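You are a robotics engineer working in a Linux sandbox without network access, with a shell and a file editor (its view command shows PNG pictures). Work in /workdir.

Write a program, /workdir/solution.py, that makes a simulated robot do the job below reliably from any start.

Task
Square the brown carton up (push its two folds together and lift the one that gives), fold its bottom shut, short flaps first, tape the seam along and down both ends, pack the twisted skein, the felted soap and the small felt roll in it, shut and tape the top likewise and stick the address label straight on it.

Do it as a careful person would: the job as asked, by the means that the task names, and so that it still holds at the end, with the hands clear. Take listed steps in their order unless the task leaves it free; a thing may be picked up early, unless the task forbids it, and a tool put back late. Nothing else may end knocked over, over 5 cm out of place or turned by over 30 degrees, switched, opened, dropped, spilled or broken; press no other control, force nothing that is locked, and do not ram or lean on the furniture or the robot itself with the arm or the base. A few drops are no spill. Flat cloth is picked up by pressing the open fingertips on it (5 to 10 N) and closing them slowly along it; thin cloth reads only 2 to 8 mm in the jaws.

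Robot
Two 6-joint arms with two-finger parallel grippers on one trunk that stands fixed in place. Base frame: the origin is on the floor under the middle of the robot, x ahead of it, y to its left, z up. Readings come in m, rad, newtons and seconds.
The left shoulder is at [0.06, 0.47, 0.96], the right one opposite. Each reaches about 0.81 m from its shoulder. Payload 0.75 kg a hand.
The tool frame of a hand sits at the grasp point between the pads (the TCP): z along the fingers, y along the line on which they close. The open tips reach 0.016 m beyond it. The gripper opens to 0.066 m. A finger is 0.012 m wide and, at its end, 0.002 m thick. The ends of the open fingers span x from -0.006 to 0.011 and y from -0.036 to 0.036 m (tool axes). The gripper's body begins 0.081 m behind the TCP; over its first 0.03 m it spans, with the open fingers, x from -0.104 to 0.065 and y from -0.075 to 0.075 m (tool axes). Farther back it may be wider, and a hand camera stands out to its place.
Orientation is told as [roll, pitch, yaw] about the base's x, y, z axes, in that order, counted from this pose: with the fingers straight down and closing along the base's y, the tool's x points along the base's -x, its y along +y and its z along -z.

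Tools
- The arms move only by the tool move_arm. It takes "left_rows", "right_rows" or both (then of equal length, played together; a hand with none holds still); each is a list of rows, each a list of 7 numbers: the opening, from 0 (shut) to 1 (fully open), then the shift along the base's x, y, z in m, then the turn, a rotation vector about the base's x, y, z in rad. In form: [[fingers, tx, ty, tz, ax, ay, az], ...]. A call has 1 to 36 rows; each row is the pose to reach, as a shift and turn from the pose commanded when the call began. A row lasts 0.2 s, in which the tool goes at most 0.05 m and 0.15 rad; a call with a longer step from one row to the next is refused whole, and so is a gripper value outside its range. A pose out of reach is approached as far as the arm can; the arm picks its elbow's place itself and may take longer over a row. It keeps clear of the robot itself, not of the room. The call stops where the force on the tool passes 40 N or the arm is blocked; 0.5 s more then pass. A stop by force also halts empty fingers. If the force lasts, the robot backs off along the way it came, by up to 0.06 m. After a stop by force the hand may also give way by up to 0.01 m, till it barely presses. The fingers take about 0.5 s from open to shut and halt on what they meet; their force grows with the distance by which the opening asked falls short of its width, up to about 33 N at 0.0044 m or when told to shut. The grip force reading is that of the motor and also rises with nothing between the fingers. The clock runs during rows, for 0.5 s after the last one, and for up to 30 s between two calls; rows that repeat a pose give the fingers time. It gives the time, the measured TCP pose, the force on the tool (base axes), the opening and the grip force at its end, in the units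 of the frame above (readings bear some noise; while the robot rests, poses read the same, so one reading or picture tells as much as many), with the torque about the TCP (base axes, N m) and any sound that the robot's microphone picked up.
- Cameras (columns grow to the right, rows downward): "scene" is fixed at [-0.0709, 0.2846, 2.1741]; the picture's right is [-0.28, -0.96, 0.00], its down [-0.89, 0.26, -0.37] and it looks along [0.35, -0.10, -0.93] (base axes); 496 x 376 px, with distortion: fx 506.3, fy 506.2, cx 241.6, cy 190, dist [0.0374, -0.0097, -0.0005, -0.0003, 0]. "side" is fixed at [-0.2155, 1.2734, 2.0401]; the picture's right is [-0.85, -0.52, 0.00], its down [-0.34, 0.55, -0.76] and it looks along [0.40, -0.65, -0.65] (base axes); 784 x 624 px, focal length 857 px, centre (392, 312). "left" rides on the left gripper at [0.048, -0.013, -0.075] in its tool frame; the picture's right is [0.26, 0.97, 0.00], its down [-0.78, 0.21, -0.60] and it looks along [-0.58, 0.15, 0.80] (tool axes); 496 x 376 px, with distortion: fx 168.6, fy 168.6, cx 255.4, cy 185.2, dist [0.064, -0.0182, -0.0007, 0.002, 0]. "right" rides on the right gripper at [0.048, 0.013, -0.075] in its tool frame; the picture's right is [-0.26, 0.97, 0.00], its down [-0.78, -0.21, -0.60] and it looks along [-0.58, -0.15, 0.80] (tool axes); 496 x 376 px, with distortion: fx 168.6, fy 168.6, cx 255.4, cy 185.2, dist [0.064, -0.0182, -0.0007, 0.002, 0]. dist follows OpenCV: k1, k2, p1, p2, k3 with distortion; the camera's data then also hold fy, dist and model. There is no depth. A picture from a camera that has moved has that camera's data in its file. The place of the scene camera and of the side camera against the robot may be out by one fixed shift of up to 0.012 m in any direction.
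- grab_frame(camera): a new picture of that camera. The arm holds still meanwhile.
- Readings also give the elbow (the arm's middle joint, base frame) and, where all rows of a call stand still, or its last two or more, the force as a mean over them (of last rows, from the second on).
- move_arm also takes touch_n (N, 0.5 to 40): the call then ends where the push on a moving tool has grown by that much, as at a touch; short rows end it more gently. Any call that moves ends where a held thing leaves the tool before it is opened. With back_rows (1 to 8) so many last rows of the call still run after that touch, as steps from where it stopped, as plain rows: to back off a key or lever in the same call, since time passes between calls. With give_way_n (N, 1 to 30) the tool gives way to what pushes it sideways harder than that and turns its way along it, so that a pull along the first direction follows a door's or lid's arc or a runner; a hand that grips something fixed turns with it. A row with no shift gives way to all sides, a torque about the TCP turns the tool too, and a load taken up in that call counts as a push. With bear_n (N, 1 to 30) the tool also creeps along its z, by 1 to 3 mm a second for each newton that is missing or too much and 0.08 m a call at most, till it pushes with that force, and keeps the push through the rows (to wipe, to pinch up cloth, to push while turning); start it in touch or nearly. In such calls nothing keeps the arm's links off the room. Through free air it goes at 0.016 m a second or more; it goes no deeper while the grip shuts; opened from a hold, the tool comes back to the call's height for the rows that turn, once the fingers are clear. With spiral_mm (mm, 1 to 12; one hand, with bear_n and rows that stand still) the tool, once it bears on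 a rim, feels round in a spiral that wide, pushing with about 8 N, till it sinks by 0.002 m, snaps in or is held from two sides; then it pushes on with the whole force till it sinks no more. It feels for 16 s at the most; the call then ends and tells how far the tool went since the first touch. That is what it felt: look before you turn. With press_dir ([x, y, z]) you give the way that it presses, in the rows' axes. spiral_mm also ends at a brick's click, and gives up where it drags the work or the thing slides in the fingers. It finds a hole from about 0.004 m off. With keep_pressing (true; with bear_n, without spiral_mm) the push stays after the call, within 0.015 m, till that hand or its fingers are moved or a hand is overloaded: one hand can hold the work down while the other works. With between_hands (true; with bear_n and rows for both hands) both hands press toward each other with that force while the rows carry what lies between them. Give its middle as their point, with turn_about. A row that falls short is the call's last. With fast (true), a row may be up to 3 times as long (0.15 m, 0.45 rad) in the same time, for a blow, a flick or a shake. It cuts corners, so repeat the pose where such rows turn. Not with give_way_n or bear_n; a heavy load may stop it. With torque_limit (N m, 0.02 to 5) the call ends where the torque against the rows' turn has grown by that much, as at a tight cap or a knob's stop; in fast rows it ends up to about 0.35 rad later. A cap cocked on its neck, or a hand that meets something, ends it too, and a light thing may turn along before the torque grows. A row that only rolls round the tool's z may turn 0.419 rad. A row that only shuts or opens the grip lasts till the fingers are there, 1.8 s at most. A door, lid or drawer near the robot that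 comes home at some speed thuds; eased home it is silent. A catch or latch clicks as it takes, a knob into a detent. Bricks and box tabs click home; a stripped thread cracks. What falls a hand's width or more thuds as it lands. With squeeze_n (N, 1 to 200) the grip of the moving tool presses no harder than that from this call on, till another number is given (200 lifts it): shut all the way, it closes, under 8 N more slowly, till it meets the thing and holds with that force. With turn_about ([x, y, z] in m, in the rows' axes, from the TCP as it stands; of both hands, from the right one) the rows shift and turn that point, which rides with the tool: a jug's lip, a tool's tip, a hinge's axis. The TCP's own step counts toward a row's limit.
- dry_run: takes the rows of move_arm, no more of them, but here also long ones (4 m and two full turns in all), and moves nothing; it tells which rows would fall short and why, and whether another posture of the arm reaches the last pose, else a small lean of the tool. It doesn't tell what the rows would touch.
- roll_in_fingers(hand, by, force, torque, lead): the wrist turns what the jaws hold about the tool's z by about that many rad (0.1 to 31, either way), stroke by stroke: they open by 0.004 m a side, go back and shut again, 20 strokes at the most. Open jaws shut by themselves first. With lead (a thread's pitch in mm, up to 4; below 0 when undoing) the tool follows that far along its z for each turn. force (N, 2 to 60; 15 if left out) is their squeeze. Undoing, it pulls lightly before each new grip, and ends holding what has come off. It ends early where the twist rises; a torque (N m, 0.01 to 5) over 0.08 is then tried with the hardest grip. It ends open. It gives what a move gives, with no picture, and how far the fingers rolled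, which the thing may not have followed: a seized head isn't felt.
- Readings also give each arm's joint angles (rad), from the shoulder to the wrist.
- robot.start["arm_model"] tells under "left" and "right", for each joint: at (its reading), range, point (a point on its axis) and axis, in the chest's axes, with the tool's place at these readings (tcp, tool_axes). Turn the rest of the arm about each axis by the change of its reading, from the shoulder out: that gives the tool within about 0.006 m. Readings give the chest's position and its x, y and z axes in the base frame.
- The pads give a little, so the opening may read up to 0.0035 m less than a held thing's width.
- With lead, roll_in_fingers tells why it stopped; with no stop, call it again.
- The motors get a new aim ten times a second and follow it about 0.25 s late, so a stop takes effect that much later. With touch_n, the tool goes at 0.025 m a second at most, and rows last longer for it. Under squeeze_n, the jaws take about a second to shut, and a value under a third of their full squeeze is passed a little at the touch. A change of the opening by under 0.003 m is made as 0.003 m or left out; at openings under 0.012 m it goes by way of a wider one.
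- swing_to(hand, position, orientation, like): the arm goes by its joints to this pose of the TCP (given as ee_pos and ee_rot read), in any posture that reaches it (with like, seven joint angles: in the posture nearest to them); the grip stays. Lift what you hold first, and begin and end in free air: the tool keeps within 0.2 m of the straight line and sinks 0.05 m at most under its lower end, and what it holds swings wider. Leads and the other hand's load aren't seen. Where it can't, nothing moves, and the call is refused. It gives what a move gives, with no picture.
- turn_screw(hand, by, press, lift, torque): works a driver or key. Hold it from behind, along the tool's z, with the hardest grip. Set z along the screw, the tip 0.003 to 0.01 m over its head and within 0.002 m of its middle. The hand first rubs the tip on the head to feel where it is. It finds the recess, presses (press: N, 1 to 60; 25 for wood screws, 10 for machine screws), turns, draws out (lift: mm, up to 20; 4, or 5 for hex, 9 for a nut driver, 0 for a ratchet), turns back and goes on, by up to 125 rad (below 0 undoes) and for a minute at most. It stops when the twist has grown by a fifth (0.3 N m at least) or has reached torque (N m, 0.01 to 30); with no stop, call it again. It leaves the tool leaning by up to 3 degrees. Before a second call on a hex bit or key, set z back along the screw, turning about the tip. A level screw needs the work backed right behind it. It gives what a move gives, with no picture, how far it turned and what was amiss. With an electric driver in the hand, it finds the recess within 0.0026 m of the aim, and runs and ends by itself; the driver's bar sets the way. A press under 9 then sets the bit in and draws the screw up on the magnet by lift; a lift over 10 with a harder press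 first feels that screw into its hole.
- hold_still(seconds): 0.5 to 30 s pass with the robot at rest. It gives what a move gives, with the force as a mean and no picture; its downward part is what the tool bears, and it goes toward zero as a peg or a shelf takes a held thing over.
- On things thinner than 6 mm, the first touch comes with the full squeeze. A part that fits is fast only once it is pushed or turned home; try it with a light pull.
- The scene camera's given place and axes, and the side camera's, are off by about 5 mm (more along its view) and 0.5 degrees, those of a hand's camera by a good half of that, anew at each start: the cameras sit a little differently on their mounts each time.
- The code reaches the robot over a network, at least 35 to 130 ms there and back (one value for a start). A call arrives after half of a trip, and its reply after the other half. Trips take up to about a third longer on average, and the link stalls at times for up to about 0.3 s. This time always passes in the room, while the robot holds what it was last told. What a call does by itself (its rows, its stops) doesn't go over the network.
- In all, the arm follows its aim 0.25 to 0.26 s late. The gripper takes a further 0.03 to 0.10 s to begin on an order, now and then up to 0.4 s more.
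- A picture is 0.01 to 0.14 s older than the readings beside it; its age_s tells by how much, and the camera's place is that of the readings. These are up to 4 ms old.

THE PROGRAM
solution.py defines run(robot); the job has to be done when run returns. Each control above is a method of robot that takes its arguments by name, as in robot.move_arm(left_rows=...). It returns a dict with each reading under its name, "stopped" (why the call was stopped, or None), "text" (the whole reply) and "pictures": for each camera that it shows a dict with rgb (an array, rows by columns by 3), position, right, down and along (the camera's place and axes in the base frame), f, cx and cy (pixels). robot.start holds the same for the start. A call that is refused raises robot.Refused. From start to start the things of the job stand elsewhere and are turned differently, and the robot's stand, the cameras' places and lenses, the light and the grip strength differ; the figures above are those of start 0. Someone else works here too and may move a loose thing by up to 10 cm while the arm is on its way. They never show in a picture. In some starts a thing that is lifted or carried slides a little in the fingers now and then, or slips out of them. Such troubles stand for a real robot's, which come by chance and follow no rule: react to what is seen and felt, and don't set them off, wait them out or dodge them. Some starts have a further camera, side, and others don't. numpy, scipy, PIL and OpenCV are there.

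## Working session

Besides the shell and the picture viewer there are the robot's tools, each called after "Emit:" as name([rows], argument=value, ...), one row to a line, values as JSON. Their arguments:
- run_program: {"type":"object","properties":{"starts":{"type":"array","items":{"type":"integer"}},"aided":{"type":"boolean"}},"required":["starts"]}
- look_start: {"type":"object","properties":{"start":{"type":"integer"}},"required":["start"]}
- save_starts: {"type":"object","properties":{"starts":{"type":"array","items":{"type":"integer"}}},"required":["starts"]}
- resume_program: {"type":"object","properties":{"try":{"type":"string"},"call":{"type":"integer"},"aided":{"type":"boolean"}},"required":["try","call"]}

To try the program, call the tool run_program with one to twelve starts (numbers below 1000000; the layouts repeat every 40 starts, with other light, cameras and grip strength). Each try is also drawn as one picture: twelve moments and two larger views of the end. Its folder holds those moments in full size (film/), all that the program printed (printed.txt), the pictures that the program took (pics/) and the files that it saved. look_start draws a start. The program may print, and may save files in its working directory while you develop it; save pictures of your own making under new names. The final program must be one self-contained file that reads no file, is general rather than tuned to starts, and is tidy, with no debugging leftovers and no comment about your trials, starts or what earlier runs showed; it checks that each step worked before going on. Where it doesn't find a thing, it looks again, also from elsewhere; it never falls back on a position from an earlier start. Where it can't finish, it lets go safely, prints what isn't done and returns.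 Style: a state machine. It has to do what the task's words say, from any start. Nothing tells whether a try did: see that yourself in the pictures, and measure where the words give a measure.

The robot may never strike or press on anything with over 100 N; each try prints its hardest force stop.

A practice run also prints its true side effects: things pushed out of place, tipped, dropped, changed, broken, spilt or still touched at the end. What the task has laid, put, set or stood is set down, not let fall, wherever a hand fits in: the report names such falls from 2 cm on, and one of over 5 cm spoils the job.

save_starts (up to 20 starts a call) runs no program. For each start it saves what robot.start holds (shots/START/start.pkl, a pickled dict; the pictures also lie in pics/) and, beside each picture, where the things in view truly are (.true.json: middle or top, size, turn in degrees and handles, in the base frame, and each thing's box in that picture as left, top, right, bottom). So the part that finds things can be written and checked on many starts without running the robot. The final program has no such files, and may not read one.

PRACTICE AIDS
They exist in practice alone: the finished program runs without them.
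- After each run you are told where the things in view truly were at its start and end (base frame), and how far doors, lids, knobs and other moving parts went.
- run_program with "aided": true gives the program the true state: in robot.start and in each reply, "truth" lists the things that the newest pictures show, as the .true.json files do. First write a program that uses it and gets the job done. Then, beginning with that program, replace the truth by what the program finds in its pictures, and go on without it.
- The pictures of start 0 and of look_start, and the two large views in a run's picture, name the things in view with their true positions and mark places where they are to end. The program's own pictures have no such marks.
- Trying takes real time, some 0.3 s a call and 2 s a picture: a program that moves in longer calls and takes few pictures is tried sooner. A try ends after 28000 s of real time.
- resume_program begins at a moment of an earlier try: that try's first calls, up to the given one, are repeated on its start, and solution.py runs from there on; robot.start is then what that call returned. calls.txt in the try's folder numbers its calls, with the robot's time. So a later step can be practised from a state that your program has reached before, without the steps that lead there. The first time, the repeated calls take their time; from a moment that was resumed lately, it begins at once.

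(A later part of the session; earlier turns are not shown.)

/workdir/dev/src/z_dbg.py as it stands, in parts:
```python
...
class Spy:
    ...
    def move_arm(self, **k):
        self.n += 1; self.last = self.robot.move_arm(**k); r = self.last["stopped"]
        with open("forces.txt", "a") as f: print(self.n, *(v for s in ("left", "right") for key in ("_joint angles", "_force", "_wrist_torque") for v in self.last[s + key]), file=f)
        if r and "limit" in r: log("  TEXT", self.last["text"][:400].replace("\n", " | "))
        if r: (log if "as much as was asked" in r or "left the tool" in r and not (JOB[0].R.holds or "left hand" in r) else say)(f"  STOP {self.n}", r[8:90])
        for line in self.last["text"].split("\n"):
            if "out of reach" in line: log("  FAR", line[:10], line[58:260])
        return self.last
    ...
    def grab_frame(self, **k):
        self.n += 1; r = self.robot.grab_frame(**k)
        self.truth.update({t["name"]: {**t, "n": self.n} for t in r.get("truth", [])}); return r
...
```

```bash
cd /workdir && sed -n 827,866p dev/src/c_job.py; sed -n 262,306p dev/src/c_job.py
```

```text
    def end_tape(self):
        """Roll down the near wall; again and harder where the tape does not take or the roller rides up over the edge."""
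        for effort in EFFORTS:
            rips = 0
            for stretch in harder(DOWN_THE_WALL, effort):
                rips += self.roll_tape([stretch], Z)
                x, _, z = self.roller_at
                if x > -0.105 and z > -0.008:
                    break
            if rips >= 2 and z < -0.025:
                return True
        return False

    def tear_tape(self):
        """Tip the gun onto its blade and lift it off, as far as the wrist can follow."""
        R, (x, _, z) = self.R, self.roller_at
        for less in (0, 12, 24, 36):
            way = [self.gun_pose(self.seat, 1.3 * x, z + 0.015, ramp(x, -0.12, 0.12, -130 - less / 2, -95)),
                   self.gun_pose(self.seat, 1.25 * x, z + 0.14, -110 + less * np.sign(x))]
            if R.strain(self.hands.sample(R, [R.aim] + way), R.aim_q) < 2:
                break
        self.go({R: way}, step=0.012)

    def step_aside(self):
        """Take the left hand off the carton, with its fingers as they are: opened there, they could dig into the card."""
        L, left = self.L, heading(self.carton.yaw + 90)
        self.go({L: [(L.p + 0.04 * Z, None, None, NONE), (L.p + 0.055 * Z + 0.1 * left,)]}, step=0.02)

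    def steady(self):
        """Press the shut carton down with the left hand, beside the seam."""
        inward = self.carton.crease(LEFT)[2]

        def press(roll):
            point, axes = self.carton.top - 0.047 * inward + 0.015 * heading(self.carton.yaw), lean(azimuth(inward), 45, roll)
            return [tip_at(point + 0.05 * Z - 0.02 * inward, axes, 0, NONE), tip_at(point + 0.012 * Z, axes), tip_at(point, axes, 0, -12 * Z)]

        way = press(*self.hands.enter(self.L, [(0.0, roll) for roll in (90, -90)], press))
        self.go({self.L: way[1]}, free=True)
        self.go({self.L: way[2]}, step=0.006)

    def survey(self):
        """Look round with both hands, calibrate on what is seen and find the things."""
        self.solid["back"], views = [between((0.5, -1, 0), (1, 1, 1.04))], []
        for x, y, z, toward, tilt, roll in SURVEY:
            self.hands.travel({arm: (vec(x, y * arm.side, z), lean(toward * arm.side, tilt, roll * arm.side), 1)
                               for arm in (self.L, self.R)})
            views += [self.eyes.look(self.L), self.eyes.look(self.R)]
        views.append(self.eyes.look())
        self.flat, share = self.eyes.calibrate(views)
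        if share < 0.55:
            return "survey"
        self.front = table_front(views)
        self.solid["back"] = [between((self.front + 0.35, -0.02, 0), (1, 0.7, 1.04)), between((self.front + 0.49, -1, 0), (1, 1, 1.1))]
        for name in PARTS:
            side = 1 if name in ITEMS else -1
            place, score = spot(name, [v for v in views if not v.arm or v.arm.side == side], (self.front + 0.2, 0.36 * side), 0.3)
            if score < 0.4:
                return "survey"
            self.note(name, place)
        self.carton, self.homes["gun"] = lying(self.flat, 0), (self.places["gun"], [])
        return "make_room"

    # ------------------------------------------------------------ squaring the carton

    def berth(self, yaw, wish, nearest=0.36, gap=0.045):
        """A place for the standing carton at the table's front, as near to the y wished for as other things allow."""
        x = max(nearest, self.front + 0.03 + 0.05 * abs(cos(yaw)) + 0.025 * abs(sin(yaw)))
        rim = np.array([rot(Z, yaw) @ vec(a, b, 0.03) for a in np.linspace(-0.105, 0.105, 5) for b in (-0.07, 0, 0.07)])
        things = [b for name in ITEMS for b in self.solid.get(name, [])]
        hand = self.R.balls(*self.to_handle(self.homes["gun"][0], 25, 0)[-1])

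        def cost(y):
            balls = np.column_stack([rim + vec(x, y, TABLE), np.full(len(rim), gap)])
            walls = block((x, y, TABLE), yaw, (LONG + 0.03, SHORT + 0.03, 0.36))
            return abs(y - wish) + 8 * overlap(balls, self.solid["gun"]) + 5 * overlap(balls, things) + 8 * overlap(hand, [walls])

        return vec(x, min(np.arange(-0.08, 0.12, 0.005), key=cost), yaw)

    def taping_berth(self):
        """With the seam across the right arm, the gun reaches both of its ends."""
        place = self.berth(ramp(self.front, 0.33, 0.38, -27, -35), ramp(self.front, 0.29, 0.37, 0.015, -0.01),
                           0.385 if self.carton.pose == "upright" else 0.36, 0.028)
        return level(place, azimuth(place - self.R.shoulder) - ramp(self.R.range_to(place), 0.62, 0.65, 84, 87.5))

    @property
```

```bash
cd /workdir && ls runs/158_start156/pics | awk -F_ '$1>=488 && $1<=524' | grep png | tr '\n' ' '; ls runs/158_start156; sed -n 490,521p runs/158_start156/calls.txt | cut -c1-200
```

```text
490_left.png 491_right.png 492_scene.png 494_right.png 495_scene.png 497_right.png 501_right.png 503_right.png 505_right.png 507_right.png 509_right.png 511_right.png 513_right.png 515_right.png 517_right.png 519_right.png calls.txt
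film
film.png
fit068.pkl
fit072.pkl
fit082.pkl
fit086.pkl
fit092.pkl
fit101.pkl
fit114.pkl
fit118.pkl
fit128.pkl
fit137.pkl
fit143.pkl
fit150.pkl
fit183.pkl
fit189.pkl
fit196.pkl
fit257.pkl
fit266.pkl
fit275.pkl
fit279.pkl
fit289.pkl
fit294.pkl
fit301.pkl
fit315.pkl
fit340.pkl
fit363.pkl
fit377.pkl
fit382.pkl
fit389.pkl
fit393.pkl
fit401.pkl
fit405.pkl
fit414.pkl
fit427.pkl
fit431.pkl
fit441.pkl
fit450.pkl
fit456.pkl
fit463.pkl
fit524.pkl
fit528.pkl
fit532.pkl
fit542.pkl
fit546.pkl
fit550.pkl
fit560.pkl
fit564.pkl
fit568.pkl
fit578.pkl
fit582.pkl
fit586.pkl
fit596.pkl
fit600.pkl
fit604.pkl
fit614.pkl
fit618.pkl
fit622.pkl
fit632.pkl
fit636.pkl
fit640.pkl
forces.txt
log.txt
pics
printed.txt
solution.py
spot153.pkl
spot155.pkl
spot165.pkl
spot168.pkl
spot170.pkl
spot199.pkl
spot201.pkl
spot306.pkl
spot308.pkl
spot328.pkl
spot330.pkl
spot354.pkl
spot356.pkl
spot466.pkl
spot468.pkl
state000.key
state000.pkl
state032.key
state032.pkl
state039.key
state039.pkl
state043.key
state043.pkl
state064.key
state064.pkl
state068.key
state068.pkl
state082.key
state082.pkl
state101.key
state101.pkl
state114.key
state114.pkl
state137.key
state137.pkl
state143.key
state143.pkl
state150.key
state150.pkl
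state158.key
state158.pkl
state163.key
state163.pkl
state173.key
state173.pkl
state179.key
state179.pkl
state183.key
state183.pkl
state189.key
state189.pkl
state196.key
state196.pkl
state204.key
state204.pkl
state209.key
state209.pkl
state248.key
state248.pkl
state253.key
state253.pkl
state261.key
state261.pkl
state275.key
state275.pkl
state289.key
state289.pkl
state301.key
state301.pkl
state311.key
state311.pkl
state323.key
state323.pkl
state336.key
state336.pkl
state349.key
state349.pkl
state359.key
state359.pkl
state371.key
state371.pkl
state377.key
state377.pkl
state389.key
state389.pkl
state414.key
state414.pkl
state427.key
state427.pkl
state450.key
state450.pkl
state456.key
state456.pkl
state463.key
state463.pkl
state471.key
state471.pkl
state476.key
state476.pkl
state515.key
state515.pkl
state520.key
state520.pkl
state532.key
state532.pkl
state538.key
state538.pkl
state550.key
state550.pkl
state556.key
state556.pkl
state568.key
state568.pkl
state574.key
state574.pkl
state586.key
state586.pkl
state592.key
state592.pkl
state604.key
state604.pkl
state610.key
state610.pkl
state622.key
state622.pkl
state628.key
state628.pkl
state640.key
state640.pkl
tape261.pkl
490 819.6 s grab_frame
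491 822.0 s move_arm
492 825.3 s move_arm
493 828.6 s move_arm
494 829.6 s move_arm
495 831.1 s move_arm
496 831.2 s grab_frame
497 835.2 s move_arm
498 835.2 s grab_frame
499 839.3 s move_arm
500 839.4 s grab_frame
501 844.8 s move_arm
502 844.9 s grab_frame
503 846.0 s move_arm
504 846.0 s grab_frame
505 847.1 s move_arm
506 847.1 s grab_frame
507 848.0 s move_arm
508 848.0 s grab_frame
509 848.9 s move_arm
510 848.9 s grab_frame
511 850.0 s move_arm
512 850.0 s grab_frame
513 851.7 s move_arm
514 856.7 s move_arm
515 859.4 s move_arm
516 859.5 s grab_frame
517 864.8 s move_arm
518 868.3 s move_arm
519 869.7 s move_arm
520 871.8 s move_arm
521 878.2 s move_arm
```

```bash
cd /workdir && cat dev/src/z_dbg.py; cat dev/sheet.py; cat dev/src/x3.py; cat dev/mk.sh; head -30 runs/158_start156/forces.txt
```

```text
# ---------------------------------------------------------------- development aids
import pickle, time, os, glob, traceback, json
np.set_printoptions(precision=3, suppress=True, linewidth=200)
CFG = json.load(open("/workdir/tmp/cfg.json"))
LOG = open("log.txt", "w")
def log(*a):
    print(*a, file=LOG, flush=True)
SAID = collections.Counter()
def say(*a):
    kind = str(a[0]).split()[0]; SAID[kind] += 1
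    if SAID[kind] <= CFG.get("lines", 3) or kind == "File": print(*a)
    log(*a)
class Spy:
    Refused = Exception
    def __init__(self, robot):
        self.robot, self.start, self.n, self.truth, self.last, self.Refused = robot, robot.start, 0, {}, robot.start, robot.Refused
    def move_arm(self, **k):
        self.n += 1; self.last = self.robot.move_arm(**k); r = self.last["stopped"]
        with open("forces.txt", "a") as f: print(self.n, *(v for s in ("left", "right") for key in ("_joint angles", "_force", "_wrist_torque") for v in self.last[s + key]), file=f)
        if r and "limit" in r: log("  TEXT", self.last["text"][:400].replace("\n", " | "))
        if r: (log if "as much as was asked" in r or "left the tool" in r and not (JOB[0].R.holds or "left hand" in r) else say)(f"  STOP {self.n}", r[8:90])
        for line in self.last["text"].split("\n"):
            if "out of reach" in line: log("  FAR", line[:10], line[58:260])
        return self.last
    def swing_to(self, **k):
        self.n += 1; self.last = self.robot.swing_to(**k); log(f" [{self.n} flip {k['hand']}]", self.last["stopped"]); return self.last
    def grab_frame(self, **k):
        self.n += 1; r = self.robot.grab_frame(**k)
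        self.truth.update({t["name"]: {**t, "n": self.n} for t in r.get("truth", [])}); return r
    def __getstate__(self):
        return {k: v for k, v in self.__dict__.items() if k in ("n", "truth")}
    def fresh(self, age=3):
        return {k: t for k, t in self.truth.items() if t["n"] > self.n - age}
_row = Arm.row
def row(self, p, R, gain):
    miss = self.ik(p, R)[1]
    if miss > 0.002:
        self.missed = max(getattr(self, "missed", 0), miss)
    return _row(self, p, R, gain)
Arm.row = row
_go = Hands.go
SHORTS = {"left bottom flap": "lb", "right bottom flap": "rb", "front bottom flap": "fb", "back bottom flap": "bb", "left top flap": "lt", "right top flap": "rt", "front top flap": "ft", "back top flap": "bt", "left wall": "W", "right wall": "W", "back wall": "Wb"}
def peek(hands, cams=None):
    spy = hands.robot; cams = cams or CFG.get("cams", ["scene"]); n0 = spy.n
    for c in cams: spy.grab_frame(camera=c)
    T = spy.fresh(len(cams)); c = T.get("brown carton"); spy.n = n0
    for t in T.values(): t["n"] = n0 - 10
    A = {SHORTS[k[13:]]: round(t["now"], 1) for k, t in T.items() if k[13:] in SHORTS}
    out = " ".join(f"{k}{v}" for k, v in sorted(A.items()) if v) + (f" c {c['centre']} {c['yaw']:.0f} t{c.get('tilt')}" if c else "")
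    for name in CFG.get("things", []):
        t = T.get(NAMES[name]); out += f" {name} {t['centre']} {t['yaw']:.0f} t{t.get('tilt')}" if t else ""
    t, job = T.get("teal tape gun"), JOB[0]
    if t and c and hands.R.holds == "gun" and job.seat:
        G = hands.R.R @ job.seat[1]; a, b = unit(G @ vec(-0.093, -0.018, 0)), unit(np.subtract(t["handles"][0], t["centre"]))
        G = turn(np.cross(a, b)) @ G; r = t["centre"] + G @ ROLLER; mid, yaw = true_middle(T, job.carton); e = heading(yaw)
        out += f" ROLLER {(1000 * vec((r - mid) @ e, (r - mid) @ heading(yaw + 90), r[2] - job.carton.top[2])).round()} psi {wrap(math.degrees(math.atan2(G[2, 0], -G[:, 0] @ e)) + 180) - 180:.0f} err {((hands.R.p + hands.R.R @ job.roller - r) * 1000).round()} axis {np.degrees(G[:, 2] @ e):.1f} {np.degrees(G[2, 2]):.1f}"
    log("      ", out); return T
JOB = [None]
def true_middle(T, carton):
    c, e = np.array(T["brown carton"]["centre"]), heading(T["brown carton"]["yaw"])
    n = np.cross(Z, e); n *= np.sign(n @ (carton.middle - c))
    return c + 0.072 * n, carton.yaw + wrap(T["brown carton"]["yaw"] - carton.yaw, 180)
def go(self, ways, *a, **k):
    import sys
    f = sys._getframe(1); where = f"{f.f_code.co_name}:{f.f_lineno}"
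    if f.f_code.co_name in CFG.get("peek", []):
        ways = {x: [w] if isinstance(w, tuple) else list(w) for x, w in ways.items()}; n = max(map(len, ways.values())); m = CFG.get("every", 1)
        for i in range(0, n, m):
            go1(self, {x: w[min(i, len(w) - 1):i + m] for x, w in ways.items()}, where, *a, **{**k, "free": k.get("free") and i + m >= n}); peek(self)
    else:
        go1(self, ways, where, *a, **k)
def go1(self, ways, where, *a, **k):
    n = len(self.heard)
    r = None
    try:
        _go(self, ways, *a, **k)
    except Stopped as ex:
        r = ex
    log(f" [{self.robot.n} {self.robot.last['time_s']:.0f}s {where}]", *(f"{x.name[0]} {x.tip} e{((x.p - x.aim[0]) * 1000).round().astype(int)} r{np.degrees(norm(rotvec(x.R @ x.aim[1].T))):.0f} F{x.force.round().astype(int)} w{x.width}" + (f" T{norm(self.robot.last['right_wrist_torque']):.2f} g{self.robot.last['right_gripper_force']:.0f}" if x.holds == "gun" else "") for x in ways))
    for x in ways:
        if getattr(x, "missed", 0):
            (say if x.missed > 0.008 else log)(f"  REACH {where} {x.name} short {x.missed:.3f} to {x.aim[0]} q {x.aim_q.round(2)}"); x.missed = 0.0
        if norm(x.q - x.aim_q) > 0.5:
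            say(f"  OFF {self.robot.n} {where} {x.name} q {x.q.round(2)} aim {x.aim_q.round(2)}")
    if self.heard[n:]:
        log("   heard", self.heard[n:][:200])
    if r:
        log("  ^ raised in", where); raise r
Hands.go = go
_choose = Hands.choose
def choose(self, arm, *a, **k):
    r = _choose(self, arm, *a, **k); (say if r[2] > 3.5 else log)(f"  choose {arm.name}", [round(float(v), 3) for v in r[0]], r[1].round(1), f"{r[2]:.2f}"); return r
Hands.choose = choose
SPY = [None]
def dump(tag, views, *more):
    pickle.dump(([(v.rgb, v.camera, v.position, v.axes, v.K, v.dist, v.gain) for v in views], SPY[0].fresh(len(views)), *more), open(f"{tag}{SPY[0].n:03d}.pkl", "wb"))
def carton_error(c, numbers, T):
    k = Carton(c.pose, 0, 0, 0); k.numbers = numbers; out = []
    for f in range(4):
        m = k.crease(f)[0]
        t = min((t for n, t in T.items() if n.endswith("flap")), key=lambda t: norm(m - t["pivot"]), default=None)
        out.append("?" if not t or norm(m - t["pivot"]) > 0.045 else f"{'{:.0f},{:.0f},{:.0f}'.format(*((m - t['pivot']) * 1000))}@{numbers[4 + f]:.0f}/{t['now']:.0f}")
    return " ".join(out)
_fit = Carton.fit
def fit(self, views, span, doubt=()):
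    t0 = time.process_time(); numbers, share = _fit(self, views, span, doubt)
    if self.pose == "lying": dump("fit", views, self.pose, self.numbers.copy(), span, doubt, numbers)
    log(f"  fit {SPY[0].n} {self.pose} {numbers[0]:.3f} {numbers[1]:.3f} {numbers[2]:.0f} sh{numbers[3]:.0f} q{share:.2f}", carton_error(self, numbers, SPY[0].fresh()), f"{time.process_time() - t0:.0f}s")
    return numbers, share
Carton.fit = fit
_find_carton = find_carton
def find_carton(cartons, views, flaps, widest):
    numbers, share, c = _find_carton(cartons, views, flaps, widest); e = carton_error(c, numbers, SPY[0].fresh())
    dump("fit", views, c.pose, c.numbers.copy(), widest, flaps, numbers)
    bad = share < 0.72 or SPY[0].truth and ("?" in e or any(max(map(abs, v[:3])) > 14 or abs(v[3] - v[4]) > 14 and min(v[3:]) < 82 for v in (list(map(float, re.split("[,@/]", w))) for w in e.split())))
    (say if CFG.get("fits") or bad else log)(f"  FIT {SPY[0].n} {c.pose[:3]} {numbers[0]:.3f} {numbers[1]:.3f} {numbers[2]:.0f} sh{numbers[3]:.0f} q{share:.2f}", e if SPY[0].truth else numbers[4:].round())
    return numbers, share, c
_find_flat = find_flat
def find_flat(views, *a):
    p, share = _find_flat(views, *a); t = SPY[0].fresh(len(views)).get("brown carton")
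    log("  flat", p, f"{share:.2f}", t and (t["centre"], t["yaw"])); return p, share
NAMES = dict(skein='twisted skein', roll='small felt roll', soap='felted soap', gun='teal tape gun', label='address label')
_spot = spot
_tape_shown = Carton.tape_shown
def tape_shown(self, views):
    import sys
    if sys._getframe(1).f_code.co_name == "fit": return _tape_shown(self, views)
    r = _tape_shown(self, views); dump("tape", views, self.pose, self.numbers); (log if r.min() > 0.25 else say)("  tape", r.round(2)); return r
Carton.tape_shown = tape_shown
_init = Trouble.__init__
def init(self, *a):
    _init(self, *a); log("  TROUBLE", *a)
Trouble.__init__ = init
_watch = Job.watch
def watch(self, *a, **k):
    _watch(self, *a, **k); c = self.carton
    if len(a) < 2: log("  tips", *(((x.tip - c.top) @ rot(Z, c.yaw) * 1000).round() for x in (self.L, self.R) if x not in a))
Job.watch = watch
def spot(name, views, *a, **k):
    p, score = _spot(name, views, *a, **k); t = SPY[0].fresh(len(views) * 2).get(NAMES[name])
    if len(views) < 5: dump("spot", views, name, a, p)
    log("  spot", name, p, f"{score:.2f}", t and f"err {((p[:2] - t['centre'][:2]) * 1000).round()} {wrap(p[2] - t['yaw'] - 90 * (name == 'label'), 180):.0f}"); return p, score
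_label_offset = label_offset
def label_offset(view, place):
    off, share = _label_offset(view, place); dump("lab", [view], place); log(f"  label off {(off * 1000).round()} q{share:.2f}"); return off, share
_held = find_held_gun
def find_held_gun(view, p, R):
    seat, share = _held(view, p, R); (share < 0.7) and dump("held", [view], p, R, seat)
    log(f"  held {np.degrees(np.arcsin(seat[1][2, 0])):.0f}/{np.degrees(np.arctan2(seat[1][1, 0], seat[1][0, 0])):.0f} roller {(seat[0] + seat[1] @ ROLLER)} q{share:.2f}"); return seat, share
def key(r):
    return np.r_[r["left_ee_pos"], r["right_ee_pos"], r["left_ee_rot"], r["right_ee_rot"], r["time_s"] * 0.002]
def run(robot):
    spy = SPY[0] = Spy(robot); job, state = Job(spy), "survey"; JOB[0] = job
    if robot.start["time_s"] > 1:
        f = min(sorted(glob.glob("/workdir/runs/*/state*.key"), reverse=True), key=lambda f: round(norm(np.loadtxt(f) - key(robot.start)), 3))
        state, old = unpack(open(f[:-3] + "pkl", "rb").read()); print("resumed", f[14:], state, f"{norm(np.loadtxt(f) - key(robot.start)):.3f}")
        if norm(np.loadtxt(f) - key(robot.start)) > 0.05: return
        state = CFG.get("as", {}).get(state, state)
        spy.n, spy.truth = old.hands.robot.n, old.hands.robot.truth; old.hands.robot = spy
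        if "gun" in old.places: old.homes.setdefault("gun", (old.places["gun"], []))
        if "taped" not in old.__dict__: old.taped = set(CFG.get("taped", []))
        old.label_bite = CFG.get("bite", 0.03); old.go = old.hands.go; old.hands.heard = ''; job.__dict__.update(old.__dict__)
    trail, seen = [], {}
    try:
        while state != "done":
            open(f"state{spy.n:03d}.pkl", "wb").write(pack((state, job))); np.savetxt(f"state{spy.n:03d}.key", key(spy.last))
            log("==", state, spy.n); trail.append(f"{state.replace('fold_', '')}@{spy.n}"); seen[state] = seen.get(state, 0) + 1
            if not hasattr(job, state) or seen[state] > CFG.get('max', 5) or state == CFG.get("stop") and seen[state] >= CFG.get("nth", 1) and len(trail) > 1:
                break
            state = job.step(state)
    except Exception:
        say("".join(traceback.format_exc().splitlines(True)[-4:]))
    print(" ".join(trail), "->", state)
import io
CLASSES = dict(Job=Job, Hands=Hands, Arm=Arm, Eyes=Eyes, Carton=Carton, Spy=Spy)
def pack(x):
    class P(pickle.Pickler):
        def persistent_id(self, o):
            return o.__name__ if isinstance(o, type) and o in CLASSES.values() else None
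    go_, x[1].go = x[1].go, None
    b = io.BytesIO(); P(b).dump(x); x[1].go = go_; return b.getvalue()
def unpack(b):
    class U(pickle.Unpickler):
        def persistent_load(self, i):
            return CLASSES[i]
    return U(io.BytesIO(b)).load()
_roll_tape = Job.roll_tape
def roll_tape(self, *st):
    n = _roll_tape(self, *st); log(f" rips{n} at {(self.roller_at * 1000).round().astype(int)}"); return n
Job.roll_tape = roll_tape
import sys, cv2, numpy as np
run=sys.argv[1]; names=sys.argv[3:]; cols=int(sys.argv[2])
ims=[]
for n in names:
    im=cv2.imread(f"/workdir/runs/{run}/pics/{n}.png"); im=cv2.resize(im,(496,376))
    cv2.putText(im,n,(5,20),0,0.6,(0,255,255),2); ims.append(im)
while len(ims)%cols: ims.append(np.zeros_like(ims[0]))
cv2.imwrite("/workdir/tmp/a.png",np.vstack([np.hstack(ims[i:i+cols]) for i in range(0,len(ims),cols)]))
def fold_left(self):
    L = self.L; seam = heading(self.carton.yaw); p = L.aim[0]
    def pk(): peek(self.hands, ["left"])
    pk()
    self.go({L: [(None, None, 0.12, NONE)] * 4}); pk()
    for d in (0.008, 0.016, 0.03):
        self.go({L: (p - d * L.aim[1][:, 2],)}, step=0.006); pk()
    return "done"
Job.fold_left = fold_left
#!/bin/bash
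# usage: mk.sh '{"stop":"state"}' [extra.py]  builds the debug program;  mk.sh final   builds the plain one
cd /workdir/dev/src
if [ "$1" = final ]; then cat a_base.py b_eyes.py c_job.py d_run.py > /workdir/solution.py
else echo "$1" > /workdir/tmp/cfg.json; cat a_base.py b_eyes.py c_job.py d_run.py z_dbg.py $2 > /workdir/solution.py; fi
python3 -m py_compile /workdir/solution.py
1 0.257 -0.539 0.0 2.229 -0.073 1.201 0.271 3.8 -1.8 3.0 -0.01 0.18 0.01 0.291 -0.483 0.0 2.159 -0.068 1.222 0.307 3.6 1.8 2.2 0.0 0.22 -0.02
2 0.257 -0.539 0.0 2.229 -0.073 1.201 0.271 4.2 -2.0 3.3 -0.01 0.2 0.04 0.257 -0.539 0.0 2.227 -0.075 1.203 0.274 3.7 1.7 2.4 -0.07 0.21 -0.01
5 -0.264 -0.412 0.0 2.346 0.546 1.047 -1.374 0.1 -0.2 3.5 -0.02 0.21 -0.13 -0.26 -0.415 0.0 2.354 0.548 1.044 -1.372 -0.2 0.0 2.5 0.03 0.19 0.07
8 0.087 -0.41 0.0 2.389 0.864 0.859 -2.316 -0.2 0.3 2.7 0.04 0.1 -0.17 0.086 -0.405 0.0 2.386 0.869 0.862 -2.327 0.4 -1.6 2.7 -0.02 0.1 0.14
11 0.799 -0.14 0.0 2.042 -0.117 0.904 -1.237 -3.8 4.1 -0.8 -0.07 0.01 -0.04 0.798 -0.14 0.0 2.039 -0.113 0.909 -1.243 -3.4 -3.8 -1.9 0.18 -0.09 -0.03
14 1.147 -0.22 0.0 2.136 -0.576 0.859 1.103 2.6 -4.5 0.9 0.04 0.09 0.06 1.15 -0.222 0.0 2.138 -0.576 0.859 1.107 2.1 6.0 0.5 -0.03 0.1 -0.05
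17 0.852 -0.164 0.0 2.264 0.037 0.351 0.995 0.3 -0.2 2.3 0.15 0.1 -0.02 0.853 -0.161 0.0 2.264 0.024 0.346 0.998 1.3 0.8 3.1 -0.15 0.04 0.01
20 1.164 -0.021 0.0 1.923 -0.642 1.271 2.417 -2.5 4.9 -1.1 -0.13 0.0 -0.05 1.162 -0.021 0.0 1.922 -0.637 1.274 2.417 -0.9 -4.5 -3.2 0.16 0.07 0.08
23 0.836 -0.106 0.0 2.066 -0.471 1.204 1.71 3.9 -5.5 -0.1 0.18 0.02 0.08 0.836 -0.112 0.0 2.065 -0.469 1.204 1.71 2.9 5.5 -0.2 -0.17 0.04 -0.04
26 0.939 -0.794 0.0 2.498 -0.614 0.871 0.948 1.2 -2.0 2.5 0.1 0.14 0.1 0.942 -0.794 0.0 2.501 -0.623 0.869 0.958 2.3 2.8 1.5 -0.1 0.11 -0.08
29 1.206 -0.515 0.0 2.166 -0.307 1.323 1.079 -0.4 4.0 -2.6 -0.09 -0.12 -0.05 1.201 -0.51 0.0 2.169 -0.304 1.316 1.075 -0.7 -3.4 -3.1 0.09 -0.12 0.08
33 0.7 0.564 0.0 1.559 -0.009 1.011 0.017 -4.5 3.9 2.0 0.19 0.09 0.0 1.201 -0.508 0.0 2.168 -0.3 1.318 1.077 -1.6 -3.1 -2.5 0.15 -0.14 0.07
34 0.7 0.564 0.0 1.559 -0.009 1.009 0.016 -5.4 4.3 1.8 0.15 0.08 0.01 0.826 0.728 0.0 1.243 -0.037 1.196 0.021 -5.3 -6.0 1.5 -0.18 0.1 0.01
38 0.799 0.658 0.0 1.627 -0.007 0.857 0.328 5.4 3.3 6.9 -0.04 0.23 -0.03 0.771 0.81 0.0 1.306 -0.037 1.044 -0.255 3.5 4.0 9.5 0.19 0.28 -0.03
39 0.803 0.513 0.0 1.585 -0.005 1.044 0.33 1.2 -1.8 -4.0 -0.19 -0.07 0.05 0.77 0.693 0.0 1.251 -0.038 1.23 -0.251 0.5 0.4 -3.7 0.13 -0.1 0.01
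40 0.885 -0.143 0.0 2.353 0.143 0.307 -0.194 4.4 -5.8 -0.2 0.16 0.08 -0.04 0.944 -0.075 0.0 2.286 0.0 0.328 -0.03 4.3 3.3 -0.5 -0.11 0.14 -0.01
44 0.691 0.307 0.0 1.908 0.049 0.864 -0.71 -4.4 2.4 0.7 -0.04 0.04 -0.01 0.55 0.522 0.0 1.571 0.239 1.004 -1.361 -5.9 -2.3 -0.1 0.0 -0.2 0.01
48 0.689 0.475 0.0 1.941 0.068 0.665 -0.719 1.1 -1.2 2.1 0.14 0.1 -0.07 0.552 0.67 0.0 1.597 0.276 0.846 -1.422 0.6 0.5 2.2 -0.1 0.11 0.07
49 0.702 0.482 0.0 1.946 0.052 0.654 -0.709 2.3 -0.8 3.2 0.1 0.17 0.04 0.552 0.67 0.0 1.597 0.276 0.845 -1.422 1.7 1.1 2.1 -0.11 0.13 0.05
50 0.698 0.482 0.0 1.946 0.058 0.653 -0.717 0.7 -1.1 -3.9 -0.01 -0.07 -0.04 0.552 0.67 0.0 1.597 0.276 0.845 -1.422 2.0 0.5 2.2 -0.11 0.13 0.08
51 0.696 0.524 0.0 1.946 0.065 0.602 -0.719 -4.8 3.9 16.1 0.33 0.3 -0.07 0.55 0.702 0.0 1.595 0.29 0.819 -1.438 -14.2 -10.6 21.7 -0.25 -0.07 -0.02
52 0.696 0.522 0.0 1.944 0.066 0.613 -0.728 2.1 -1.3 -3.8 -0.1 -0.22 -0.02 0.553 0.7 0.0 1.597 0.276 0.822 -1.433 6.0 4.1 -4.9 0.08 -0.18 -0.04
53 0.703 0.527 0.0 1.932 0.058 0.618 -0.71 -3.6 3.6 0.9 -0.09 -0.08 0.04 0.564 0.7 0.0 1.593 0.274 0.822 -1.422 -1.8 -1.6 -0.7 -0.03 0.2 0.04
54 0.712 0.531 0.0 1.916 0.054 0.628 -0.7 -4.9 3.7 1.1 -0.16 -0.13 0.05 0.572 0.7 0.0 1.578 0.271 0.834 -1.407 0.8 -0.2 -1.8 -0.06 0.09 0.07
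55 0.719 0.539 0.0 1.901 0.052 0.635 -0.691 -3.2 3.5 2.3 -0.14 -0.11 0.02 0.581 0.7 0.0 1.569 0.271 0.838 -1.4 -3.5 -2.3 1.7 0.04 -0.09 0.03
56 0.726 0.545 0.0 1.883 0.051 0.648 -0.682 -4.8 3.8 0.8 -0.15 -0.11 0.04 0.592 0.705 0.0 1.562 0.267 0.833 -1.388 -3.0 -3.0 2.6 -0.01 0.21 0.04
57 0.73 0.55 0.0 1.871 0.047 0.656 -0.668 -3.1 6.2 2.9 0.06 0.02 0.05 0.597 0.707 0.0 1.557 0.265 0.833 -1.375 -4.6 -5.7 2.1 0.04 -0.05 -0.04
58 0.73 0.552 0.0 1.864 0.045 0.663 -0.677 -9.6 22.8 1.5 0.16 -0.07 -0.03 0.597 0.709 0.0 1.555 0.262 0.838 -1.374 -3.0 -23.8 3.0 -0.07 -0.15 -0.12
59 0.668 0.506 0.0 1.998 0.347 0.456 -1.002 4.8 4.8 -4.1 0.22 0.2 -0.15 0.632 0.597 0.0 1.485 0.223 0.993 -1.272 1.3 -9.4 -1.7 0.08 -0.15 -0.12
60 0.55 0.614 0.0 2.161 1.995 0.677 -2.705 -4.0 5.6 2.9 0.18 -0.08 -0.12 0.864 0.721 0.0 1.011 -0.04 1.382 -0.918 -1.8 -4.2 11.7 0.25 -0.12 -0.05
```

```bash
cd /workdir && cat > solution.py <<'E'
import numpy as np
from scipy.spatial.transform import Rotation
def show(robot, r, cam="left"):
    g = robot.grab_frame(camera=cam)
    T = {t["name"]: t for t in g.get("truth", [])}
    c = T.get("brown carton", {})
    print(r["left_ee_pos"], r["left_force"], r["left_width"], c.get("centre"), c.get("yaw"), c.get("tilt"), {k[13:]: round(t["now"], 1) for k, t in T.items() if "top flap" in k})
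    return T
def run(robot):
    T = show(robot, robot.start)
    for k, t in T.items(): print(k, t)
    robot.grab_frame(camera="scene"); robot.grab_frame(camera="right")
    for i in range(8):
        r = robot.move_arm(left_rows=[[0, 0, 0, 0.005, 0, 0, 0], [0, 0, 0, 0.01, 0, 0, 0]])
        show(robot, r)
E
```

```text
(no output)
```

Emit:
resume_program(try="158_start156", call=514, aided=true)

```text
start 156: the program ran to its end; ended at 865 s after 19 calls; force stops 0; side effects: order gun is still touched; picture: runs/159_start156/film.png
truly, at the start (base frame, m): brown carton middle [0.419, 0.108, 0.742], turned -90.0 degrees; twisted skein middle [0.37, 0.472, 0.758], turned -126.0 degrees; brown carton inside top [0.374, 0.109, 0.813], turned -90.0 degrees; felted soap middle [0.417, 0.279, 0.756], turned 95.0 degrees; small felt roll middle [0.512, 0.407, 0.759], turned -46.0 degrees; address label middle [0.485, -0.424, 0.815], turned -94.0 degrees; brown carton back bottom flap middle [0.332, -0.031, 0.751], turned to 0.0 degrees (shut 90.0, open 0.0); brown carton back wall middle [0.418, -0.032, 0.751], turned to 178.0 degrees (shut 90.0, open 0.0); leaflet middle [0.657, 0.323, 0.887], turned -88.0 degrees; brown carton front bottom flap middle [0.333, 0.109, 0.742], turned to 0.0 degrees (shut 90.0, open 0.0); brown carton back top flap middle [0.504, -0.032, 0.751], turned to 0.0 degrees (shut 90.0, open 0.0); brown carton left bottom flap middle [0.337, 0.144, 0.748], turned to 0.0 degrees (shut 90.0, open 0.0); brown carton left wall middle [0.419, 0.143, 0.748], turned to 2.0 degrees (shut 90.0, open 0.0); brown carton front top flap middle [0.505, 0.108, 0.742], turned to 0.0 degrees (shut 90.0, open 0.0); brown carton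 left top flap middle [0.502, 0.143, 0.748], turned to 0.0 degrees (shut 90.0, open 0.0); teal tape gun middle [0.463, -0.277, 0.769], turned 0.0 degrees
truly, at the end (base frame, m): brown carton middle [0.349, -0.05, 0.792], turned 151.0 degrees; twisted skein middle [0.335, -0.012, 0.766], turned -28.0 degrees; brown carton inside top [0.383, 0.013, 0.748], turned 151.0 degrees; felted soap middle [0.377, 0.053, 0.762], turned 151.0 degrees; small felt roll middle [0.348, 0.023, 0.788], turned -27.0 degrees; address label middle [0.485, -0.424, 0.815], turned -94.0 degrees; brown carton back top flap middle [0.395, 0.048, 0.843], turned to 90.3 degrees (shut 90.0, open 0.0); teal tape gun middle [0.254, 0.085, 1.082], turned -34.0 degrees; brown carton left top flap middle [0.442, -0.021, 0.839], turned to 90.7 degrees (shut 90.0, open 0.0); brown carton back wall middle [0.412, 0.079, 0.792], turned to 92.8 degrees (shut 90.0, open 0.0); brown carton front top flap middle [0.366, -0.018, 0.843], turned to 90.3 degrees (shut 90.0, open 0.0); brown carton left wall middle [0.474, -0.036, 0.792], turned to 87.2 degrees (shut 90.0, open 0.0); brown carton back bottom flap middle [0.395, 0.048, 0.742], turned to 90.0 degrees (shut 90.0, open 0.0); brown carton left bottom flap middle [0.442, -0.021, 0.745], turned to 89.7 degrees (shut 90.0, open 0.0); brown carton front bottom flap middle [0.366, -0.018, 0.742], turned to 90.0 degrees (shut 90.0, open 0.0); leaflet middle [0.657, 0.323, 0.887], turned -88.0 degrees
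truly, parts that move: brown carton back bottom flap turns from 90 (shut) to 0 (open) degrees: 0 at the start, 0 to 90.4 on the way, 90 at the end; brown carton back wall turns from 90 (shut) to 0 (open) degrees: 178 at the start, 45 to 178 on the way, 92.8 at the end; brown carton front bottom flap turns from 90 (shut) to 0 (open) degrees: 0 at the start, -4.3 to 90.7 on the way, 90 at the end; brown carton back top flap turns from 90 (shut) to 0 (open) degrees: 0 at the start, -35 to 90.4 on the way, 90.3 at the end; brown carton left bottom flap turns from 90 (shut) to 0 (open) degrees: 0 at the start, -1.8 to 103.8 on the way, 89.7 at the end; brown carton left wall turns from 90 (shut) to 0 (open) degrees: 2 at the start, 2 to 135 on the way, 87.2 at the end; brown carton front top flap turns from 90 (shut) to 0 (open) degrees: 0 at the start, -38.1 to 90.4 on the way, 90.3 at the end; brown carton left top flap turns from 90 (shut) to 0 (open) degrees: 0 at the start, -2.5 to 160.5 on the way, 90.7 at the end
: [0.371, -0.025, 0.843], 'handles': [[0.384, -0.001, 0.843]], 'moves': 'turns', 'axis': [-0.88, 0.48, 0.0], 'pivot': [0.354, -0.056, 0.843], 'now': 90.3, 'shut_open': [90.0, 0.0]}
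brown carton back bottom flap {'name': 'brown carton back bottom flap', 'centre': [0.4, 0.042, 0.742], 'handles': [[0.357, 0.034, 0.742]], 'moves': 'turns', 'axis': [-0.88, 0.48, 0.0], 'pivot': [0.417, 0.073, 0.742], 'now': 90.0, 'shut_open': [90.0, 0.0]}
brown carton left wall {'name': 'brown carton left wall', 'centre': [0.479, -0.043, 0.792], 'moves': 'turns', 'axis': [0.0, 0.0, -1.0], 'pivot': [0.508, 0.021, 0.792], 'now': 87.2, 'shut_open': [90.0, 0.0]}
brown carton left bottom flap {'name': 'brown carton left bottom flap', 'centre': [0.447, -0.027, 0.745], 'handles': [[0.432, 0.005, 0.745]], 'moves': 'turns', 'axis': [0.44, 0.9, 0.0], 'pivot': [0.479, -0.043, 0.746], 'now': 89.7, 'shut_open': [90.0, 0.0]}
brown carton front bottom flap {'name': 'brown carton front bottom flap', 'centre': [0.371, -0.025, 0.742], 'handles': [[0.414, -0.017, 0.742]], 'moves': 'turns', 'axis': [0.88, -0.48, 0.0], 'pivot': [0.354, -0.056, 0.742], 'now': 90.0, 'shut_open': [90.0, 0.0]}
leaflet {'name': 'leaflet', 'centre': [0.657, 0.323, 0.887], 'size': [0.42, 0.121, 0.295], 'yaw': -88.0, 'tilt': 0, 'foot_top_z': [0.74, 1.035]}
[0.4261, 0.0543, 0.8525] [-1.8, 0.3, 10.5] 0.0 [0.354, -0.056, 0.792] 151.0 90 {'back top flap': 90.3, 'left top flap': 90.7, 'front top flap': 90.3}
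[0.4244, 0.0558, 0.853] [3.6, -2.6, 3.1] 0.0 [0.352, -0.054, 0.792] 151.0 90 {'back top flap': 90.3, 'left top flap': 90.7, 'front top flap': 90.3}
[0.4222, 0.0587, 0.853] [4.3, -3.2, -1.2] 0.0 [0.35, -0.051, 0.792] 151.0 90 {'back top flap': 90.3, 'left top flap': 90.7, 'front top flap': 90.3}
[0.42, 0.0613, 0.8554] [1.4, -1.6, -3.6] 0.0 [0.349, -0.05, 0.792] 151.0 90 {'back top flap': 90.3, 'left top flap': 90.7, 'front top flap': 90.3}
[0.4196, 0.0609, 0.8653] [-0.1, -0.9, -4.7] 0.0 [0.349, -0.05, 0.792] 151.0 90 {'back top flap': 90.3, 'left top flap': 90.7, 'front top flap': 90.3}
[0.4195, 0.0608, 0.8748] [1.7, -0.7, -5.9] 0.0 [0.349, -0.05, 0.792] 151.0 90 {'back top flap': 90.3, 'left top flap': 90.7, 'front top flap': 90.3}
[0.4199, 0.0606, 0.8847] [1.7, -0.7, -4.2] 0.0 [0.349, -0.05, 0.792] 151.0 90 {'back top flap': 90.3, 'left top flap': 90.7, 'front top flap': 90.3}
[0.4205, 0.0601, 0.8958] [2.0, -1.1, -4.7] 0.0 [0.349, -0.05, 0.792] 151.0 90 {'back top flap': 90.3, 'left top flap': 90.7, 'front top flap': 90.3}
```

```bash
cd /workdir && cat > solution.py <<'E'
import numpy as np
def show(robot, r, cam="left"):
    g = robot.grab_frame(camera=cam)
    T = {t["name"]: t for t in g.get("truth", [])}
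    c = T.get("brown carton", {}); f = T.get("brown carton back top flap", {})
    print(r["left_ee_pos"], r["left_force"], r["left_width"], r["left_gripper_force"], c.get("centre"), c.get("yaw"), c.get("tilt"), f.get("pivot"), f.get("now"))
    return T
def run(robot):
    print(robot.start["text"][:300])
    T = show(robot, robot.start)
    robot.grab_frame(camera="scene"); robot.grab_frame(camera="right")
    try: robot.grab_frame(camera="side")
    except Exception: pass
    for g in (0.1, 0.3):
        r = robot.move_arm(left_rows=[[g, 0, 0, 0, 0, 0, 0]] * 3)
        show(robot, r)
E
```

```text
(no output)
```

Emit:
resume_program(try="158_start156", call=515, aided=true)

```text
start 156: the program ran to its end; ended at 863 s after 8 calls; force stops 0; side effects: order back top is still touched; order gun is still touched; picture: runs/160_start156/film.png
truly, at the start (base frame, m): brown carton middle [0.419, 0.108, 0.742], turned -90.0 degrees; twisted skein middle [0.37, 0.472, 0.758], turned -126.0 degrees; brown carton inside top [0.374, 0.109, 0.813], turned -90.0 degrees; felted soap middle [0.417, 0.279, 0.756], turned 95.0 degrees; small felt roll middle [0.512, 0.407, 0.759], turned -46.0 degrees; address label middle [0.485, -0.424, 0.815], turned -94.0 degrees; brown carton back bottom flap middle [0.332, -0.031, 0.751], turned to 0.0 degrees (shut 90.0, open 0.0); brown carton back wall middle [0.418, -0.032, 0.751], turned to 178.0 degrees (shut 90.0, open 0.0); leaflet middle [0.657, 0.323, 0.887], turned -88.0 degrees; brown carton front bottom flap middle [0.333, 0.109, 0.742], turned to 0.0 degrees (shut 90.0, open 0.0); brown carton back top flap middle [0.504, -0.032, 0.751], turned to 0.0 degrees (shut 90.0, open 0.0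); brown carton left bottom flap middle [0.337, 0.144, 0.748], turned to 0.0 degrees (shut 90.0, open 0.0); brown carton left wall middle [0.419, 0.143, 0.748], turned to 2.0 degrees (shut 90.0, open 0.0); brown carton front top flap middle [0.505, 0.108, 0.742], turned to 0.0 degrees (shut 90.0, open 0.0); brown carton left top flap middle [0.502, 0.143, 0.748], turned to 0.0 degrees (shut 90.0, open 0.0); teal tape gun middle [0.463, -0.277, 0.769], turned 0.0 degrees
truly, at the end (base frame, m): address label middle [0.485, -0.424, 0.815], turned -94.0 degrees; brown carton back top flap middle [0.454, 0.141, 0.873], turned to 90.3 degrees (shut 90.0, open 0.0); brown carton back wall middle [0.479, 0.185, 0.837], turned to 92.8 degrees (shut 90.0, open 0.0); brown carton left top flap middle [0.502, 0.075, 0.856], turned to 90.5 degrees (shut 90.0, open 0.0); teal tape gun middle [0.254, 0.085, 1.082], turned -34.0 degrees; brown carton front top flap middle [0.426, 0.079, 0.848], turned to 90.3 degrees (shut 90.0, open 0.0); brown carton right top flap middle [0.379, 0.147, 0.857], turned to 90.0 degrees (shut 90.0, open 0.0); brown carton back bottom flap middle [0.471, 0.171, 0.777], turned to 90.0 degrees (shut 90.0, open 0.0); brown carton left wall middle [0.541, 0.072, 0.813], turned to 87.2 degrees (shut 90.0, open 0.0); brown carton right wall middle [0.356, 0.177, 0.813], turned to 87.2 degrees (shut 90.0, open 0.0); leaflet middle [0.657, 0.323, 0.887], turned -88.0 degrees
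truly, parts that move: brown carton back bottom flap turns from 90 (shut) to 0 (open) degrees: 0 at the start, 0 to 90 on the way, 90 at the end; brown carton back wall turns from 90 (shut) to 0 (open) degrees: 178 at the start, 92.8 to 178 on the way, 92.8 at the end; brown carton front bottom flap turns from 90 (shut) to 0 (open) degrees: 0 at the start, 0 to 0 on the way, 0 at the end; brown carton back top flap turns from 90 (shut) to 0 (open) degrees: 0 at the start, 0 to 90.3 on the way, 90.3 at the end; brown carton left bottom flap turns from 90 (shut) to 0 (open) degrees: 0 at the start, 0 to 0 on the way, 0 at the end; brown carton left wall turns from 90 (shut) to 0 (open) degrees: 2 at the start, 2 to 87.2 on the way, 87.2 at the end; brown carton front top flap turns from 90 (shut) to 0 (open) degrees: 0 at the start, 0 to 90.3 on the way, 90.3 at the end; brown carton left top flap turns from 90 (shut) to 0 (open) degrees: 0 at the start, 0 to 90.7 on the way, 90.5 at the end
time_s: 859.4
left_ee_pos: [0.4755, 0.1444, 0.895]
left_ee_rot: [-0.766, 0.028, -0.499]
left_force: [-0.7, -0.3, -5.0]
left_wrist_torque: [-0.06, -0.24, 0.14]
left_width: 0.0
left_gripper_force: 17.2
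left_joint angles: [0.401, 0.737, 0.0, 1.185, 0.771, 1.405, -0.295]
left_elbow: [0.2859, 0.374, 1.14
[0.4755, 0.1444, 0.895] [-0.7, -0.3, -5.0] 0.0 17.2 [0.414, 0.058, 0.796] 151.0 70 [0.466, 0.163, 0.893] 90.3
[0.4754, 0.1448, 0.8947] [0.5, -0.9, -4.7] 0.0065 0.7 None None None [0.468, 0.166, 0.89] 90.3
[0.4755, 0.145, 0.8949] [1.7, -0.7, -0.1] 0.0198 0.7 None None None [0.471, 0.17, 0.885] 90.3
```

```bash
cd /workdir && ls runs/160_start156/pics | grep png; python3 - <<'E'
import cv2, glob, numpy as np
fs=sorted(glob.glob('/workdir/runs/160_start156/pics/*_left.png'))[-3:]
ims=[cv2.resize(cv2.imread(f)[110:300,150:400],None,fx=2.4,fy=2.4,interpolation=cv2.INTER_CUBIC) for f in fs]
f2=sorted(glob.glob('/workdir/runs/159_start156/pics/*_left.png'))
print(f2)
ims2=[cv2.resize(cv2.imread(f)[110:300,150:400],None,fx=2.4,fy=2.4,interpolation=cv2.INTER_CUBIC) for f in (f2[-9],f2[-5],f2[-3])]
cv2.imwrite('/workdir/tmp/a.png',np.vstack([np.hstack(ims2),np.hstack(ims)]))
E
```

```text
566_left.png
567_scene.png
568_right.png
569_side.png
571_left.png
573_left.png
['/workdir/runs/159_start156/pics/564_left.png', '/workdir/runs/159_start156/pics/568_left.png', '/workdir/runs/159_start156/pics/570_left.png', '/workdir/runs/159_start156/pics/572_left.png', '/workdir/runs/159_start156/pics/574_left.png', '/workdir/runs/159_start156/pics/576_left.png', '/workdir/runs/159_start156/pics/578_left.png', '/workdir/runs/159_start156/pics/580_left.png', '/workdir/runs/159_start156/pics/582_left.png']
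```

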